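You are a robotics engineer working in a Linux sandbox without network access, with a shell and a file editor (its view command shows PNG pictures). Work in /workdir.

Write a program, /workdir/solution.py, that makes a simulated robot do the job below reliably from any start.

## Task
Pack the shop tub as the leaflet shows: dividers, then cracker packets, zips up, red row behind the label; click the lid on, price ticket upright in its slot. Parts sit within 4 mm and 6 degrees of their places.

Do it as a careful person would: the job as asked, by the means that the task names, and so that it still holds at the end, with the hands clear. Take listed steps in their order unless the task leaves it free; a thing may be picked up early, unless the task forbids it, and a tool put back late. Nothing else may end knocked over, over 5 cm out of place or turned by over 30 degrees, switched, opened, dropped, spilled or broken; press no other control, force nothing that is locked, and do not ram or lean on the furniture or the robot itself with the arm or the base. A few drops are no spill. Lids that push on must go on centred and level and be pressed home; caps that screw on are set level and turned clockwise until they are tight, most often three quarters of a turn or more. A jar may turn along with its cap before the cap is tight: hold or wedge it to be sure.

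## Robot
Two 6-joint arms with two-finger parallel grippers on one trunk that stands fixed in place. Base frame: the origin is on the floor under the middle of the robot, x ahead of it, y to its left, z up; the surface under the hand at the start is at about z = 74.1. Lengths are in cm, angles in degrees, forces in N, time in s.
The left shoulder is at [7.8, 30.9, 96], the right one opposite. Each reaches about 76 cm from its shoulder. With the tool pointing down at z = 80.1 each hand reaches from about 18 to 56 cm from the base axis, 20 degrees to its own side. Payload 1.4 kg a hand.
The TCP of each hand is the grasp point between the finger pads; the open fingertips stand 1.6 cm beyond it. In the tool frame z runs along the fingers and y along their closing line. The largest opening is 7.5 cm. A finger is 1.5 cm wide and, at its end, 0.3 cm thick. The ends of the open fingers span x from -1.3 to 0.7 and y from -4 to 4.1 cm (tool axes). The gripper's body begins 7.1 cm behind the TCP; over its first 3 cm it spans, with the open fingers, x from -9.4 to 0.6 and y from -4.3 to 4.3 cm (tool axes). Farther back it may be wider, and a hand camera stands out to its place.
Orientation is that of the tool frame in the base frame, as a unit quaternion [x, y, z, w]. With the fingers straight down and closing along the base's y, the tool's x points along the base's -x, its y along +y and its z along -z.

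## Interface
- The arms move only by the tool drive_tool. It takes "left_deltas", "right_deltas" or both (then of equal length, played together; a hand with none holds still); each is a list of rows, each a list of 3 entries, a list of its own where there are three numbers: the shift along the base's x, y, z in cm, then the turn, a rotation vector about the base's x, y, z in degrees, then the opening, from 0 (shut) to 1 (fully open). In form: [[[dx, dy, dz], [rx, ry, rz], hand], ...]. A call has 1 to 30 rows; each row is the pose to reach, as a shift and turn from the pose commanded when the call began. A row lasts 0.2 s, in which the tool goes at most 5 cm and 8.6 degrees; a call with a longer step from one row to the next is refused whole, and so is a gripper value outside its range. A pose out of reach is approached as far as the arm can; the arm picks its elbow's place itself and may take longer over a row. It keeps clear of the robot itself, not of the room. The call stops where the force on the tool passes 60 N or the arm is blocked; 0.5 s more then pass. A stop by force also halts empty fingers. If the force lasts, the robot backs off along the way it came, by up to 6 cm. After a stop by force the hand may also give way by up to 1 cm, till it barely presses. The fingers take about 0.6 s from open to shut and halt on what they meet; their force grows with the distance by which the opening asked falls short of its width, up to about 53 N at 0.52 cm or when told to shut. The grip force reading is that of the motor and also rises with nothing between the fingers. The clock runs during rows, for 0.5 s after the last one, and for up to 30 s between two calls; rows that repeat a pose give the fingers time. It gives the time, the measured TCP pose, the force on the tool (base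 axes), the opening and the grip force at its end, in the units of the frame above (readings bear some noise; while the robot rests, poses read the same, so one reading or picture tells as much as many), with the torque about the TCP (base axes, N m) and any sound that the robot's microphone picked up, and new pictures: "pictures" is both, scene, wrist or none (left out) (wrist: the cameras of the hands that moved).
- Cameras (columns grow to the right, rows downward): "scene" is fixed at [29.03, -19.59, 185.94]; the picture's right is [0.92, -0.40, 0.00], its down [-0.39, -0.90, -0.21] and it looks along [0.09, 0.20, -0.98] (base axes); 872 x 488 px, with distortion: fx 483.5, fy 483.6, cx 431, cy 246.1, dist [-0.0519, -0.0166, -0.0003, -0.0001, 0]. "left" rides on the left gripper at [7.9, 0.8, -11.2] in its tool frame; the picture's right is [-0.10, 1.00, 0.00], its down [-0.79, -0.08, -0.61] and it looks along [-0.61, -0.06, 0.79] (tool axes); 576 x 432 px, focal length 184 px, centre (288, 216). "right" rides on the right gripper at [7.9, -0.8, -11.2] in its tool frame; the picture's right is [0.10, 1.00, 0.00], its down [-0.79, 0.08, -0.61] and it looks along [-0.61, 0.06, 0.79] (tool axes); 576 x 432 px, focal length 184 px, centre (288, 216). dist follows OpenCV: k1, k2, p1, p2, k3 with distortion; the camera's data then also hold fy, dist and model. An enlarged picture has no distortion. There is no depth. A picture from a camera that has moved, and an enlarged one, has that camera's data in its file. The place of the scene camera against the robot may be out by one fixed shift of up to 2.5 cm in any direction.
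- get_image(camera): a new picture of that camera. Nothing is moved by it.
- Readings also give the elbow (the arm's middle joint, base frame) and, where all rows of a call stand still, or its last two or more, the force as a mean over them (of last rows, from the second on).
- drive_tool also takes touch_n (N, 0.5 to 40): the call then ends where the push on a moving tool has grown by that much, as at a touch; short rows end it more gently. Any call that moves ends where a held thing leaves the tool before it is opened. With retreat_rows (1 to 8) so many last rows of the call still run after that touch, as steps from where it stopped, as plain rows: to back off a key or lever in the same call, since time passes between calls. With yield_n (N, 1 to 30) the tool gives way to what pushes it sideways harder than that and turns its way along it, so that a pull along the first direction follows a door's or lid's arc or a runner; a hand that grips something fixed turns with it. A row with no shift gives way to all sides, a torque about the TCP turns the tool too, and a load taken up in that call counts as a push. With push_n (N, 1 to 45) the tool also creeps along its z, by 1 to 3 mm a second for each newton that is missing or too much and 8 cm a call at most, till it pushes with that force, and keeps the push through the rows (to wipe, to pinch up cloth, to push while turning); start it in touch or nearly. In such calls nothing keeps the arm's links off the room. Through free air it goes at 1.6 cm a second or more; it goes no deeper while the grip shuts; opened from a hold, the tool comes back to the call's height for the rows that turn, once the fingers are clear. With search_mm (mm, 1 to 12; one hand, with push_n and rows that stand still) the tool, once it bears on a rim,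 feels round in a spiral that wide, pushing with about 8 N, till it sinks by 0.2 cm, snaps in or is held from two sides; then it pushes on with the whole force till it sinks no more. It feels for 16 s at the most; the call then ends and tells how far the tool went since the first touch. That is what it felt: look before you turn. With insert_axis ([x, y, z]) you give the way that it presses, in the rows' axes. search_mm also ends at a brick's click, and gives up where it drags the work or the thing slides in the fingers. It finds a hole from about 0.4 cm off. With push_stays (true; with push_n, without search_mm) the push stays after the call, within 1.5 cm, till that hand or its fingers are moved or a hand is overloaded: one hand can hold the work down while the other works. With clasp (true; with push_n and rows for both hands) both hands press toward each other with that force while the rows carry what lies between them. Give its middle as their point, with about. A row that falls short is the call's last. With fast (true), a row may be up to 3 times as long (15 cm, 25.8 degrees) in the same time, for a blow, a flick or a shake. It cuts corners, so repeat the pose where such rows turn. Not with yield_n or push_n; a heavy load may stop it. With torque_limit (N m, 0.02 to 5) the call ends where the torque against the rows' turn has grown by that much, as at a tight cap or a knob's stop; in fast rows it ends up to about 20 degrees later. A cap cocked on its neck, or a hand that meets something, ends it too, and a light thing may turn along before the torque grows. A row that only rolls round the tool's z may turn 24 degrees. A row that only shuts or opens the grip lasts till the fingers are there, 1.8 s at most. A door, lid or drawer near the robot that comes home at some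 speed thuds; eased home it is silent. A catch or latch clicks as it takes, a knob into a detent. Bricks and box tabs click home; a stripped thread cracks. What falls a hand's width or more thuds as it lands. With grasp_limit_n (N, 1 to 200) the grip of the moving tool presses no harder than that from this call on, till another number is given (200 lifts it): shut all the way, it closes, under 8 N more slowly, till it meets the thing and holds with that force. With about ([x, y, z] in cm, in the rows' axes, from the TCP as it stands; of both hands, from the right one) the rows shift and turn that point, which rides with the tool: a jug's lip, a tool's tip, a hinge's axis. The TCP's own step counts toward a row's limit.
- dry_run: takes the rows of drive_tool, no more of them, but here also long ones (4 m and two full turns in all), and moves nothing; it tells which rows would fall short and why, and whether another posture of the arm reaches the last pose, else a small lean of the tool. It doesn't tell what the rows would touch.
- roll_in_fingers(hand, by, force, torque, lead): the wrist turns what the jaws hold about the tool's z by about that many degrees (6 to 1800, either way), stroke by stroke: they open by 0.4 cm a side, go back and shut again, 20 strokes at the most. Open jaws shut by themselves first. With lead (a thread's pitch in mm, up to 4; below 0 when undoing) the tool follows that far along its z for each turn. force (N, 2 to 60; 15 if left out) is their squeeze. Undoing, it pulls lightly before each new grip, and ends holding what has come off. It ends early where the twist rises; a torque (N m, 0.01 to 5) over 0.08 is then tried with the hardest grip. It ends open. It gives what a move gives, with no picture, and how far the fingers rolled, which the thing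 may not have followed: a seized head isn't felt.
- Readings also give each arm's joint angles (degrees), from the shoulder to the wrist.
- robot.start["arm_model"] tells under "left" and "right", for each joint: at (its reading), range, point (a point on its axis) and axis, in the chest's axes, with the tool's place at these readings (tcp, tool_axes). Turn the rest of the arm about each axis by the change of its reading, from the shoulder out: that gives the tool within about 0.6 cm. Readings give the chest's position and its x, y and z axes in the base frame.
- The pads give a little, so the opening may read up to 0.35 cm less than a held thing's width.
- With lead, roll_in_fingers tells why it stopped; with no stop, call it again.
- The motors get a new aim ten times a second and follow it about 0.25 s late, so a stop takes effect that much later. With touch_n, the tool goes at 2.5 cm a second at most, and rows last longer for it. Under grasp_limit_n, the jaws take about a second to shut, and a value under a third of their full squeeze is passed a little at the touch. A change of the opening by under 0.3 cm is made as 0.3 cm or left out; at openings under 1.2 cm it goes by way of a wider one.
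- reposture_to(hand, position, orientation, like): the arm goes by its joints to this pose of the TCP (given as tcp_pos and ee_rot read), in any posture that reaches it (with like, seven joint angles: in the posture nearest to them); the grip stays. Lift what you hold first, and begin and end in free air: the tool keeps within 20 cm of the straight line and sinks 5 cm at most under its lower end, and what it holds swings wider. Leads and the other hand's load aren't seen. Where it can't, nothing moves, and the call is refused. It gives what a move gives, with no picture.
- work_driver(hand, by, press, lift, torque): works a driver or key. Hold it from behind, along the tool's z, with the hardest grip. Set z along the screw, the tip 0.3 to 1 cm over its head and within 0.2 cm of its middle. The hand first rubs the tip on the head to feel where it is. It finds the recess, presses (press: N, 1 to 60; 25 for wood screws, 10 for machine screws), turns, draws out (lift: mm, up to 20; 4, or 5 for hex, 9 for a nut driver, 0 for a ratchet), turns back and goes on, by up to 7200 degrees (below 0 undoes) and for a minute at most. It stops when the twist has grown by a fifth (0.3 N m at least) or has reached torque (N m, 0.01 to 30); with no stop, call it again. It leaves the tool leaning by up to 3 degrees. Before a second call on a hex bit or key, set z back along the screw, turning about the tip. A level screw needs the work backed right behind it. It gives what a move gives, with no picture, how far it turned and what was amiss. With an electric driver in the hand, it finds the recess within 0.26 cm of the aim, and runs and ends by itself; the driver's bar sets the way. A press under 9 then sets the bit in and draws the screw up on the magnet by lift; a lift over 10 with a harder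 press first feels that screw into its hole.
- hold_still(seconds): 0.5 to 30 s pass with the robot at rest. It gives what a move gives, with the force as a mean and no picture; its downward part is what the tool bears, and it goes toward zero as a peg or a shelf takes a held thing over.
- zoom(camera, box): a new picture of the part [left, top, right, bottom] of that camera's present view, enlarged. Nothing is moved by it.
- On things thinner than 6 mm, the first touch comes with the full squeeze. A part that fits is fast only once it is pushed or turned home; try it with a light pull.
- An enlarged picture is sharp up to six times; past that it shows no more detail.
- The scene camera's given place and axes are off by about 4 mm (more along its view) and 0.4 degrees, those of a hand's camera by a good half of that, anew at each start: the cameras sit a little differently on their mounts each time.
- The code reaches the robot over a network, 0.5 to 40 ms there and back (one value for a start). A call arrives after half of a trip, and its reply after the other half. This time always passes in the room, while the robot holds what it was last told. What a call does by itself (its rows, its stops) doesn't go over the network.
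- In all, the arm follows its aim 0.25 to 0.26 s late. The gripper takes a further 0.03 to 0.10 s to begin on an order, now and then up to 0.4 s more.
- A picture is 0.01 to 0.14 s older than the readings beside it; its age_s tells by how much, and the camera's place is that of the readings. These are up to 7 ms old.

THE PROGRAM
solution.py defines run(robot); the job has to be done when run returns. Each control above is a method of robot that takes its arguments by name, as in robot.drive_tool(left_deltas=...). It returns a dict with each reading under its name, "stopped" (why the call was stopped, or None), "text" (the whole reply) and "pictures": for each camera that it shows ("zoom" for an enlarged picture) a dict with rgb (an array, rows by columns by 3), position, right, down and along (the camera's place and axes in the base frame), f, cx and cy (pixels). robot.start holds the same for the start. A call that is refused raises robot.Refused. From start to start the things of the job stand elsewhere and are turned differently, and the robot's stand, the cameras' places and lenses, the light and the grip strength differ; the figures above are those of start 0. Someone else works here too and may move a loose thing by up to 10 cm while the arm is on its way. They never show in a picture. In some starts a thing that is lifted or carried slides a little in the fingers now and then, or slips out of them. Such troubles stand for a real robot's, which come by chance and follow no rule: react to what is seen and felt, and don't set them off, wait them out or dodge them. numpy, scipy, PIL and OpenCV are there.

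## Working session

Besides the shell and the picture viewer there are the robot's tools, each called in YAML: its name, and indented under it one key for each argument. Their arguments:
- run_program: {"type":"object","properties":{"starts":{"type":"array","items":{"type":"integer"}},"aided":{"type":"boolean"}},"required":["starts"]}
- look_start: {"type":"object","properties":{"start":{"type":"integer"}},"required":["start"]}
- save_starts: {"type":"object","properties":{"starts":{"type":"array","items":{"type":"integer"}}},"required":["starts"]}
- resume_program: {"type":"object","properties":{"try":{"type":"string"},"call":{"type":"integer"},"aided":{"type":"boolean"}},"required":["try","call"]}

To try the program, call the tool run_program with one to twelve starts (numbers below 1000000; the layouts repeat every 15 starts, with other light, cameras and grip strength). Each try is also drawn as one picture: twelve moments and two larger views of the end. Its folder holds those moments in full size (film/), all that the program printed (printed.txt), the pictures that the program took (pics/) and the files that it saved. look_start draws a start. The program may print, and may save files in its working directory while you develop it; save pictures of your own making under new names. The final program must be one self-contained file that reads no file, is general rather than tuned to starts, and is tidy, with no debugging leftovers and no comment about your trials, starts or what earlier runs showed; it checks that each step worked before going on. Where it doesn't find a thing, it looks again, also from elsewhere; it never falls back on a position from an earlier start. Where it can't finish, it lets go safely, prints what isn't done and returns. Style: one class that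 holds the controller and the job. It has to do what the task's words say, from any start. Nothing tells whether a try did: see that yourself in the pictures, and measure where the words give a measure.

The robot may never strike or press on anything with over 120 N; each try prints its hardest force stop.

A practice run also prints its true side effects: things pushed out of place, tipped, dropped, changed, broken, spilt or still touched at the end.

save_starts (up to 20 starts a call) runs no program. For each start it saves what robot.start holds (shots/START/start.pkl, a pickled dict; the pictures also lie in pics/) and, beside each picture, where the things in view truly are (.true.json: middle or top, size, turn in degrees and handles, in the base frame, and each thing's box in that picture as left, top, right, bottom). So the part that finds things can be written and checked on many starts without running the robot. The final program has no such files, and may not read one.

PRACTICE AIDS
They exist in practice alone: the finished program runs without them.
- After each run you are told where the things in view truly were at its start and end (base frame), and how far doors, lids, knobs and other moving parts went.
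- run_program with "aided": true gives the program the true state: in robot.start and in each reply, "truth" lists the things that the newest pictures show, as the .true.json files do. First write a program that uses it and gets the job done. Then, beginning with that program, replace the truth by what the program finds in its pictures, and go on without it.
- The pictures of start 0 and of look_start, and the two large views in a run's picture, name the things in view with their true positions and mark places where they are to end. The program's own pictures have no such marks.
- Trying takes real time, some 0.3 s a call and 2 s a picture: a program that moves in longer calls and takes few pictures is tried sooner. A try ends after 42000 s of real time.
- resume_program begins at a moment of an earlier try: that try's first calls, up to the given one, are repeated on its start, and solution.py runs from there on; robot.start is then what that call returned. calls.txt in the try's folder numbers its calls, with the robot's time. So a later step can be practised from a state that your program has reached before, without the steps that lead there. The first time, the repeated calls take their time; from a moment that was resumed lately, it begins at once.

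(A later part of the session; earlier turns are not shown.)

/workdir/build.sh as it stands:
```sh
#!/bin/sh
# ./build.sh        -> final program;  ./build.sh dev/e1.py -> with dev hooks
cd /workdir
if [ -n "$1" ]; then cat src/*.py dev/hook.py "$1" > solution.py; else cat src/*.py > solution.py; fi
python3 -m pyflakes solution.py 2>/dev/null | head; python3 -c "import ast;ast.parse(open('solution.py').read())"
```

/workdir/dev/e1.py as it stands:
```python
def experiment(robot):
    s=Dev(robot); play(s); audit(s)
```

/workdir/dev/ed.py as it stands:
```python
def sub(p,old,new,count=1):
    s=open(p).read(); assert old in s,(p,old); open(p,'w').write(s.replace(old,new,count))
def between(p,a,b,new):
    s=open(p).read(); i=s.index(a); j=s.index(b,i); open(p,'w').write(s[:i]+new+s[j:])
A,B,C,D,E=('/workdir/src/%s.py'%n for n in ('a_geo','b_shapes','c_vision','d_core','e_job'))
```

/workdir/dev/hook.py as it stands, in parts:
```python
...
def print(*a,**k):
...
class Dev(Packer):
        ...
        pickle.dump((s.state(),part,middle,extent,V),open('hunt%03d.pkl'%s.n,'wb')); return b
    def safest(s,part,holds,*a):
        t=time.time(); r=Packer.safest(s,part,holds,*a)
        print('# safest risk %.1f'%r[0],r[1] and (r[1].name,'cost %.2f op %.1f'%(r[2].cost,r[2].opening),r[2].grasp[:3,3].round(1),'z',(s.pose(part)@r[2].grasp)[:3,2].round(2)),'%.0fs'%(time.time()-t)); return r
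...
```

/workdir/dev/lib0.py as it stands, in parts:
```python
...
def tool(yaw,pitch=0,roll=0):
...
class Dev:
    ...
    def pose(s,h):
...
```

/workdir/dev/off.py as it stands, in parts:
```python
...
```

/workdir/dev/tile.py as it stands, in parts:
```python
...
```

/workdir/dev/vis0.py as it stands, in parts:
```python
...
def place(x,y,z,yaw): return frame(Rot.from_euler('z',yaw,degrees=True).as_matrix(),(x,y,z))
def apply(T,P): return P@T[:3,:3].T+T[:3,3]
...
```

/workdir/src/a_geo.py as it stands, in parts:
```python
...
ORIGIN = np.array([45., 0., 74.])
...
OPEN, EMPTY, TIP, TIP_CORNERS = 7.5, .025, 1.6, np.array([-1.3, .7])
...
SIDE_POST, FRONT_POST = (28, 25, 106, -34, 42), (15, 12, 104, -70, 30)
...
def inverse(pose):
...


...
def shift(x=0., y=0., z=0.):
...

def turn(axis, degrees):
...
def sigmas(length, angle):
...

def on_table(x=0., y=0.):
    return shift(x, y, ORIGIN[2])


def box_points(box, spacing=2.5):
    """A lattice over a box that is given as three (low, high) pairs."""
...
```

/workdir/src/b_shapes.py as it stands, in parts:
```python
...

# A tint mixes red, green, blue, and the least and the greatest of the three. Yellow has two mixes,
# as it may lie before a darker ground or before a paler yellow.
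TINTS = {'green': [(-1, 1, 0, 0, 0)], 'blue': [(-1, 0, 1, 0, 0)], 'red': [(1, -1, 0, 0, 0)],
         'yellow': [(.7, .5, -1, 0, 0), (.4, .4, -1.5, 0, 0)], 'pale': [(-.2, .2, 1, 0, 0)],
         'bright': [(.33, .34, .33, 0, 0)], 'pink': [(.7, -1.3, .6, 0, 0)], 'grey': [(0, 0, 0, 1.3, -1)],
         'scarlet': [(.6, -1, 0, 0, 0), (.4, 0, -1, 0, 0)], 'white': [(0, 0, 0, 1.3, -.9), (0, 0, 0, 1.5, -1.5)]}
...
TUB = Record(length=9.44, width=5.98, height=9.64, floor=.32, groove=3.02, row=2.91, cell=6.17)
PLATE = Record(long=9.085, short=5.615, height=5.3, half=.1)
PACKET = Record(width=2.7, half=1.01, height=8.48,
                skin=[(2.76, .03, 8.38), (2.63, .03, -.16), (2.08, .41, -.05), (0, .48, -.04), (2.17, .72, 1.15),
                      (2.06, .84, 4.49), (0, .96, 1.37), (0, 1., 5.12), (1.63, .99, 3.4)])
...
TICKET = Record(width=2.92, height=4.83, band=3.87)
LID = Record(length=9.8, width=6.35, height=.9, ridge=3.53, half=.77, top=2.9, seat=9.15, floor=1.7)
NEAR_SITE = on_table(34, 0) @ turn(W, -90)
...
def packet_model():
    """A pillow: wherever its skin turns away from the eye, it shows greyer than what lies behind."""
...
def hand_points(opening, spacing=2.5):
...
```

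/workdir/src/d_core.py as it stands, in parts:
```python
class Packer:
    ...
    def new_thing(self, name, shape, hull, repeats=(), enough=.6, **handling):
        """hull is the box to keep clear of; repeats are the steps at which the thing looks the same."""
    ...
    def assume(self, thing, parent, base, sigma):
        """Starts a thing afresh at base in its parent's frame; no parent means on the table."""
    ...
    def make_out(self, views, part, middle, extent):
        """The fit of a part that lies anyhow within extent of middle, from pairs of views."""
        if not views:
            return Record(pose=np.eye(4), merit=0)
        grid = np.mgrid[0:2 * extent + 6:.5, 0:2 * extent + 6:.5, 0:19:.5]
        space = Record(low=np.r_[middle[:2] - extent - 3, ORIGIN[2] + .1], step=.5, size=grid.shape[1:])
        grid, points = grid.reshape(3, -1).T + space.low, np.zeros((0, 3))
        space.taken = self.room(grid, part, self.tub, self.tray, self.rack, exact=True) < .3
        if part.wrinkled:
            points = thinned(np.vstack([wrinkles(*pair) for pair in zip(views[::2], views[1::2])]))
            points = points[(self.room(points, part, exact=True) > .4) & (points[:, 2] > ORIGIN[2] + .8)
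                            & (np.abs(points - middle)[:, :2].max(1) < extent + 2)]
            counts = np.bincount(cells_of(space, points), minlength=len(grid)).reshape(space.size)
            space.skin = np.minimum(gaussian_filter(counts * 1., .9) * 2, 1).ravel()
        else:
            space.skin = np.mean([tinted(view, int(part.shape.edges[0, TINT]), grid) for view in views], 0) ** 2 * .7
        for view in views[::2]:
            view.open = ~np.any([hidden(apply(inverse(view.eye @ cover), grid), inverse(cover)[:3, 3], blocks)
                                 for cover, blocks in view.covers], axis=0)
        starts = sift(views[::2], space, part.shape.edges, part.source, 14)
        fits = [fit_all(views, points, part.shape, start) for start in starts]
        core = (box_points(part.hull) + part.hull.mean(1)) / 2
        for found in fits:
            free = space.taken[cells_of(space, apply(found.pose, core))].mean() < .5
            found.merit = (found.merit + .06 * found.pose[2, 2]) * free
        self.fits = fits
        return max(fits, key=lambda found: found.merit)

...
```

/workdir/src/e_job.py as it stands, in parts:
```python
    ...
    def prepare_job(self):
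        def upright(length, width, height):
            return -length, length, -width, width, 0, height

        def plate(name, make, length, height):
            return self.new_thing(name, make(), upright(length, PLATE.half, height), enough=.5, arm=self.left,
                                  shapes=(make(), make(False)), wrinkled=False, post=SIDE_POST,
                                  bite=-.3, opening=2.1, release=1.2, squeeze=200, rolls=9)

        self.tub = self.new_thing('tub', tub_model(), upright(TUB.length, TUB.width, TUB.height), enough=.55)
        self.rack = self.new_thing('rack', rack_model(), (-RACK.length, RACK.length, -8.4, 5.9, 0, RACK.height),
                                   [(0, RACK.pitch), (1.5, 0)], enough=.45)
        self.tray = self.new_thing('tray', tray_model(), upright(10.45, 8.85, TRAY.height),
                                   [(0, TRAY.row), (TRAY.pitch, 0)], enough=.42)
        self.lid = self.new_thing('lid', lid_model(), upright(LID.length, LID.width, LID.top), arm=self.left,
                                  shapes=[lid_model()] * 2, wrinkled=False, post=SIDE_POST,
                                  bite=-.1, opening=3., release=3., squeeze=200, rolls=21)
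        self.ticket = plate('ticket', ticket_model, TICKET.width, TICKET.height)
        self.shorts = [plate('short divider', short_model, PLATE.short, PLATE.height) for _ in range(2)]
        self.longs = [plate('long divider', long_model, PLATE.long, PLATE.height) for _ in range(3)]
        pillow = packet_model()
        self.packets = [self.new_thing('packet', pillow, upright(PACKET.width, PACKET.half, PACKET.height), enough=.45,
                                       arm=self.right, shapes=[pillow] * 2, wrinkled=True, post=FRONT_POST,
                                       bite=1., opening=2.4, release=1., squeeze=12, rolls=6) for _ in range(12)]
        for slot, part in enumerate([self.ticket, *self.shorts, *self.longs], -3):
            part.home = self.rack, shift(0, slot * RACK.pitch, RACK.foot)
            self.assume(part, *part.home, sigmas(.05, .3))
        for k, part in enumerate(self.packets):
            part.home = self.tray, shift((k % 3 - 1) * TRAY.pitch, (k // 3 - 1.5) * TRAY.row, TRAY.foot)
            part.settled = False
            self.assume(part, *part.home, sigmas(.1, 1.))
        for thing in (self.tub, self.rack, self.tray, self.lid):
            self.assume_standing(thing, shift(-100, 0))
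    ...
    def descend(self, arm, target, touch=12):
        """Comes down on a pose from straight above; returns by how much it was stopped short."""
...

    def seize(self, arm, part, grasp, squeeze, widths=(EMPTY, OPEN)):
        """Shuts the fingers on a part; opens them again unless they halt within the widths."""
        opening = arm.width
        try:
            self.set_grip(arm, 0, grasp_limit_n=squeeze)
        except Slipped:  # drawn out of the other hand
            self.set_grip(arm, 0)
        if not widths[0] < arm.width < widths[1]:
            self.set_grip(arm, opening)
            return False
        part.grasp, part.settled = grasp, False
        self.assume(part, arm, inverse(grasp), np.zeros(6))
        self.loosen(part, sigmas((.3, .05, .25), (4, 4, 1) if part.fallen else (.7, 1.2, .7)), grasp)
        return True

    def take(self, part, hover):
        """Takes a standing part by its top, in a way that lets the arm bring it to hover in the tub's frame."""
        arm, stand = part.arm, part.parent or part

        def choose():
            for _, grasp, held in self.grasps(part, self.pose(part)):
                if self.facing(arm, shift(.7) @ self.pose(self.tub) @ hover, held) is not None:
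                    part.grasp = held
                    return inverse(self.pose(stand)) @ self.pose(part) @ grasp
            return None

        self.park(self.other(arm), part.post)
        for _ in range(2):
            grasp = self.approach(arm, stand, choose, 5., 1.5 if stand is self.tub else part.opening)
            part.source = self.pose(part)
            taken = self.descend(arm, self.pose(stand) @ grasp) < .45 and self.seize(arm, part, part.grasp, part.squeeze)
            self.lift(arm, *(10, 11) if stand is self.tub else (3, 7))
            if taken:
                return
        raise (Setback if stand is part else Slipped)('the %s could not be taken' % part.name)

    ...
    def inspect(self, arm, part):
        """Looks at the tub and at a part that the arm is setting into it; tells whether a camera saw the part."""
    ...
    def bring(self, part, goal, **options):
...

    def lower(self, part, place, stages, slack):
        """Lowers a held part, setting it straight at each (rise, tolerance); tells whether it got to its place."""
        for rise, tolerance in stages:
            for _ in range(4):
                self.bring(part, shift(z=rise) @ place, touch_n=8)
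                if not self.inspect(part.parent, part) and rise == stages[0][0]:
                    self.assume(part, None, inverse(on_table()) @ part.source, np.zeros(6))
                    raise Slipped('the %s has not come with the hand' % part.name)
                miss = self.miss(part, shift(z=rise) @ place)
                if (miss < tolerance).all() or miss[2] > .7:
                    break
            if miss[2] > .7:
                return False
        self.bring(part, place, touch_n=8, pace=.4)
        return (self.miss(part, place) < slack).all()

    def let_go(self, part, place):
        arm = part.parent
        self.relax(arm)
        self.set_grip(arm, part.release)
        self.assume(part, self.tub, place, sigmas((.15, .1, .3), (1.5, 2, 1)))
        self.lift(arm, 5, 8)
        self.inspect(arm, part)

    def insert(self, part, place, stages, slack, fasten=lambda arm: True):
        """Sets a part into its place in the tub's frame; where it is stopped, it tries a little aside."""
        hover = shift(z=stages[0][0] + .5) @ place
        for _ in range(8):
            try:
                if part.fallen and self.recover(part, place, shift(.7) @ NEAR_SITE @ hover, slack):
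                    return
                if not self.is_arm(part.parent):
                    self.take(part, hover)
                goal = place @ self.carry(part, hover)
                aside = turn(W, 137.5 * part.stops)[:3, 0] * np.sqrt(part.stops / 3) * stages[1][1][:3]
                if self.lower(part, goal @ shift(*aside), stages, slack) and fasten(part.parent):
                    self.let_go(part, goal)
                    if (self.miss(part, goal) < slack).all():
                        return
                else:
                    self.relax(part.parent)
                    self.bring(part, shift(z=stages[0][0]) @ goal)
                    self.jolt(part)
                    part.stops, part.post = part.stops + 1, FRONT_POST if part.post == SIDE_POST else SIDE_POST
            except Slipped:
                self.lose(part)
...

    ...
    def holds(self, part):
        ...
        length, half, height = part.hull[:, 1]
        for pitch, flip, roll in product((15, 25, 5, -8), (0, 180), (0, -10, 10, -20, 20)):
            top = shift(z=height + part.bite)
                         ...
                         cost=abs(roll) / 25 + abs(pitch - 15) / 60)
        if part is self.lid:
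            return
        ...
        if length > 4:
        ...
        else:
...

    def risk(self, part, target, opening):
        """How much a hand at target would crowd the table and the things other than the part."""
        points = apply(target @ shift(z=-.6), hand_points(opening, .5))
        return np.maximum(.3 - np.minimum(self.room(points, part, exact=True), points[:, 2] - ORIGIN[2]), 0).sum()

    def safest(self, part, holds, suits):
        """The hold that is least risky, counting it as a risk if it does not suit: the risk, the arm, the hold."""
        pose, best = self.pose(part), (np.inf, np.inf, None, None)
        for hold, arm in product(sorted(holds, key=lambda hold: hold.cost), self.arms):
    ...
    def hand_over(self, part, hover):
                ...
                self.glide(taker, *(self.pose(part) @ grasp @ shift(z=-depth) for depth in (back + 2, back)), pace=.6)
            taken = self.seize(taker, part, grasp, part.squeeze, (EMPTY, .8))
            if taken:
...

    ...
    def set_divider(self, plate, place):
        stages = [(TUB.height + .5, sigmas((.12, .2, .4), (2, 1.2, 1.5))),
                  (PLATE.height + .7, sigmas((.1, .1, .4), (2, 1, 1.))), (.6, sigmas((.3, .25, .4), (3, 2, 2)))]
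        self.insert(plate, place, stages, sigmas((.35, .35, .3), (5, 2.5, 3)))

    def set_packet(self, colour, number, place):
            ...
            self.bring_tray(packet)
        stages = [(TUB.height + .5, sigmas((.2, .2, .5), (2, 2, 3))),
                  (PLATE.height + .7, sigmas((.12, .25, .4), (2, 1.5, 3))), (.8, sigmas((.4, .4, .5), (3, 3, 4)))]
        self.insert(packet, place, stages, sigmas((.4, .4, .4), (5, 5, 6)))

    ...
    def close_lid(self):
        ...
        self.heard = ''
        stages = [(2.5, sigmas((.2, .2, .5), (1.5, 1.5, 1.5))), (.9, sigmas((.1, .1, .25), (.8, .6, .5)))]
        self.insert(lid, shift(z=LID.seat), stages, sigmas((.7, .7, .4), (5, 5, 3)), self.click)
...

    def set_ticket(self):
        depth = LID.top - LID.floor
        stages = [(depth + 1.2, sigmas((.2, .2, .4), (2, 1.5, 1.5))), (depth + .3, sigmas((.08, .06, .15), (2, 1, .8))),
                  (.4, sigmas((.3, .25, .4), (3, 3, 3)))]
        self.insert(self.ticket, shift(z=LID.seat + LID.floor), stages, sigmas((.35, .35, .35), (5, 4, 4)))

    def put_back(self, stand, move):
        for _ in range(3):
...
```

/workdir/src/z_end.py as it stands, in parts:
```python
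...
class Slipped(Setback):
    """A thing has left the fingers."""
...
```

```bash
cd /workdir/dev; python3 - <<'EOF'
from ed import *
sub(B,"""# A tint mixes red, green, blue, and the least and the greatest of the three. Yellow has two mixes,
# as it may lie before a darker ground or before a paler yellow.
TINTS = {'green': [(-1, 1, 0, 0, 0)], 'blue': [(-1, 0, 1, 0, 0)], 'red': [(1, -1, 0, 0, 0)],
         'yellow': [(.7, .5, -1, 0, 0), (.4, .4, -1.5, 0, 0)], 'pale': [(-.2, .2, 1, 0, 0)],
""","""# A tint mixes red, green, blue, and the least and the greatest of the three. Some have two mixes, for
# different grounds: the one that shows the stronger edge counts.
TINTS = {'green': [(-1, 1, 0, 0, 0)], 'blue': [(-1, 0, 1, 0, 0)], 'red': [(1, -1, 0, 0, 0)],
         'yellow': [(.7, .5, -1, 0, 0), (.4, .4, -1.5, 0, 0)], 'pale': [(-.2, .2, 1, 0, 0), (0, 0, 0, 1.2, -1.2)],
""")
sub(B,"LID = Record(length=9.8,","LID = Record(length=9.86,")
sub(A,'''def on_table(''','''def stage(rise, length, angle, aside=0., lean=0.):
    """A halt on a part's way down to its place, and how near to it the part has to come."""
    return Record(offset=shift(aside, 0, rise) @ turn(V, lean), tolerance=sigmas(length, angle))


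def on_table(''')
between(E,"    def lower(self","    def let_go(",'''    def lower(self, part, place, stages, slack):
        """Lowers a held part, setting it right at each stage; tells whether it got to its place."""
        for halt in stages:
            for _ in range(4):
                self.bring(part, place @ halt.offset, touch_n=8)
                if not self.inspect(part.parent, part) and halt is stages[0]:
                    self.assume(part, None, inverse(on_table()) @ part.source, np.zeros(6))
                    raise Slipped('the %s has not come with the hand' % part.name)
                miss = self.miss(part, place @ halt.offset)
                if miss[2] > .7:
                    return False
                if (miss < halt.tolerance).all():
                    break
        self.bring(part, place, touch_n=8, pace=.4)
        return (self.miss(part, place) < slack).all()

''')
sub(E,"hover = shift(z=stages[0][0] + .5) @ place","hover = shift(z=.5) @ place @ stages[0].offset")
sub(E,"* stages[1][1][:3]","* stages[1].tolerance[:3]")
sub(E,"self.bring(part, shift(z=stages[0][0]) @ goal)","self.bring(part, goal @ stages[0].offset)")
sub(E,"""        stages = [(TUB.height + .5, sigmas((.12, .2, .4), (2, 1.2, 1.5))),
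                  (PLATE.height + .7, sigmas((.1, .1, .4), (2, 1, 1.))), (.6, sigmas((.3, .25, .4), (3, 2, 2)))]
""","""        stages = [stage(TUB.height + .5, (.12, .2, .4), (2, 1.2, 1.5)),
                  stage(PLATE.height + .7, (.1, .1, .4), (2, 1, 1)), stage(.6, (.3, .25, .4), (3, 2, 2))]
""")
sub(E,"""        stages = [(TUB.height + .5, sigmas((.2, .2, .5), (2, 2, 3))),
                  (PLATE.height + .7, sigmas((.12, .25, .4), (2, 1.5, 3))), (.8, sigmas((.4, .4, .5), (3, 3, 4)))]
""","""        stages = [stage(TUB.height + .5, (.2, .2, .5), (2, 2, 3)),
                  stage(PLATE.height + .7, (.12, .25, .4), (2, 1.5, 3)), stage(.8, (.4, .4, .5), (3, 3, 4))]
""")
sub(E,"stages = [(2.5, sigmas((.2, .2, .5), (1.5, 1.5, 1.5))), (.9, sigmas((.1, .1, .25), (.8, .6, .5)))]","stages = [stage(2.5, (.2, .2, .5), 1.5), stage(.9, (.1, .1, .25), (.8, .6, .5))]")
between(E,"    def set_ticket(self","        self.insert(self.ticket",'''    def set_ticket(self):
        """Dips one corner into the slot and brings it up to the slot's end, so that the other corner fits in."""
        depth = LID.top - LID.floor
        stages = [stage(depth + 1.2, (.2, .2, .4), (2, 1.5, 1.5)),
                  stage(depth + .75, (.12, .08, .2), (2, 1.5, .8), -.3, 8),
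                  stage(depth - .25, (.5, .25, .2), (3, 4, 1.5), .2, 8), stage(.4, (.3, .25, .4), 3)]
''')
# widths
sub(E,"bite=-.3, opening=2.1, release=1.2, squeeze=200, rolls=9)","bite=-.3, opening=2.1, widths=(EMPTY, .3), release=1.2, squeeze=200, rolls=9)")
sub(E,"bite=-.1, opening=3., release=3., squeeze=200, rolls=21)","bite=-.1, opening=3., widths=(1., 2.1), release=3., squeeze=200, rolls=21)")
between(E,"        pillow = packet_model()","        for slot, part in","""        self.packets = [packet(packet_model()) for _ in range(12)]
""")
sub(E,"        self.tub = self.new_thing('tub'","""        def packet(shape):
            return self.new_thing('packet', shape, upright(PACKET.width, PACKET.half, PACKET.height), enough=.5,
                                  arm=self.right, shapes=(shape, shape), wrinkled=True, post=FRONT_POST,
                                  bite=1., opening=2.4, widths=(0, .28), release=1., squeeze=12, rolls=6)

        self.tub = self.new_thing('tub'""")
sub(E,"def seize(self, arm, part, grasp, squeeze, widths=(EMPTY, OPEN)):","def seize(self, arm, part, grasp, squeeze, widths):")
sub(E,"if not widths[0] < arm.width < widths[1]:","if not widths[0] <= abs(arm.width) <= widths[1]:")
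sub(E,"""            taken = self.descend(arm, self.pose(stand) @ grasp) < .45 and self.seize(arm, part, part.grasp, part.squeeze)
""","""            taken = (self.descend(arm, self.pose(stand) @ grasp) < .45
                     and self.seize(arm, part, part.grasp, part.squeeze, part.widths))
""")
between(E,"        for pitch, flip, roll in product((15, 25, 5, -8)","        if part is self.lid:","""        top, openings = shift(z=height + part.bite), (max(part.opening - .4, part.widths[1] + .5), part.widths[1] + .8)
        for narrow, pitch, flip, roll in product((0, 1), (15, 25, 5, -8), (0, 180), (0, -10, 10, -20, 20)):
            yield Record(grasp=top @ tool(flip, pitch, roll), held=top @ tool(flip, pitch), opening=openings[narrow],
                         widths=part.widths, squeeze=part.squeeze, top=True, flat=False,
                         cost=narrow / 2 + abs(roll) / 25 + abs(pitch - 15) / 60)
""")
sub(E,"(max(part.opening - .4, part.widths[1] + .5), part.widths[1] + .8)","(part.opening - .4, part.widths[1] + .8)")
sub(E,"taken = self.seize(taker, part, grasp, part.squeeze, (EMPTY, .8))","taken = self.seize(taker, part, grasp, part.squeeze, (part.widths[0], .8))")
between(E,"    def risk(self","    def safest(",'''    def risk(self, part, target, opening):
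        """How much a hand at target would crowd the table and the other things, or shut on them."""
        points = apply(target @ shift(z=-.6), hand_points(opening, .5))
        room = np.minimum(self.room(points, part, exact=True), points[:, 2] - ORIGIN[2])
        between = apply(target, box_points([TIP_CORNERS, (-.4 * opening, .4 * opening), (0, TIP - .3)], .2))
        return np.maximum(.3 - room, 0).sum() + 30 * (self.room(between, part, exact=True) < 0).any() * (opening > 0)

''')
EOF
cd ..; python3 - <<'EOF'
import sys; sys.path.insert(0,'dev')
from off import *
import time
t=time.time(); packet_model(); print(time.time()-t, len(hand_points(2,.5)), len(box_points([TIP_CORNERS, (-2.5,2.5), (0, TIP - .3)], .2)))
EOF
```

```text
0.0035126209259033203 9734 2592
```

```bash
cd /workdir/dev; python3 - <<'EOF'
from ed import *
sub(E,"if not widths[0] <= abs(arm.width) <= widths[1]:","if not widths[0] < arm.width < widths[1]:")
sub(E,"widths=(0, .28)","widths=(-1, .28)")
sub(E,"(0, TIP - .3)], .2)","(0, TIP - .5)], .2)")
sub(D,"        self.fits = fits\n","")
EOF
cd ..; ./build.sh dev/e1.py; awk 'length>120{print FILENAME": "FNR": "length}' src/*.py
```

```text
src/b_shapes.py: 90: 125
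src/c_vision.py: 195: 121
src/c_vision.py: 241: 122
src/c_vision.py: 303: 126
src/d_core.py: 410: 121
src/e_job.py: 197: 124
src/e_job.py: 581: 122
src/e_job.py: 649: 121
```

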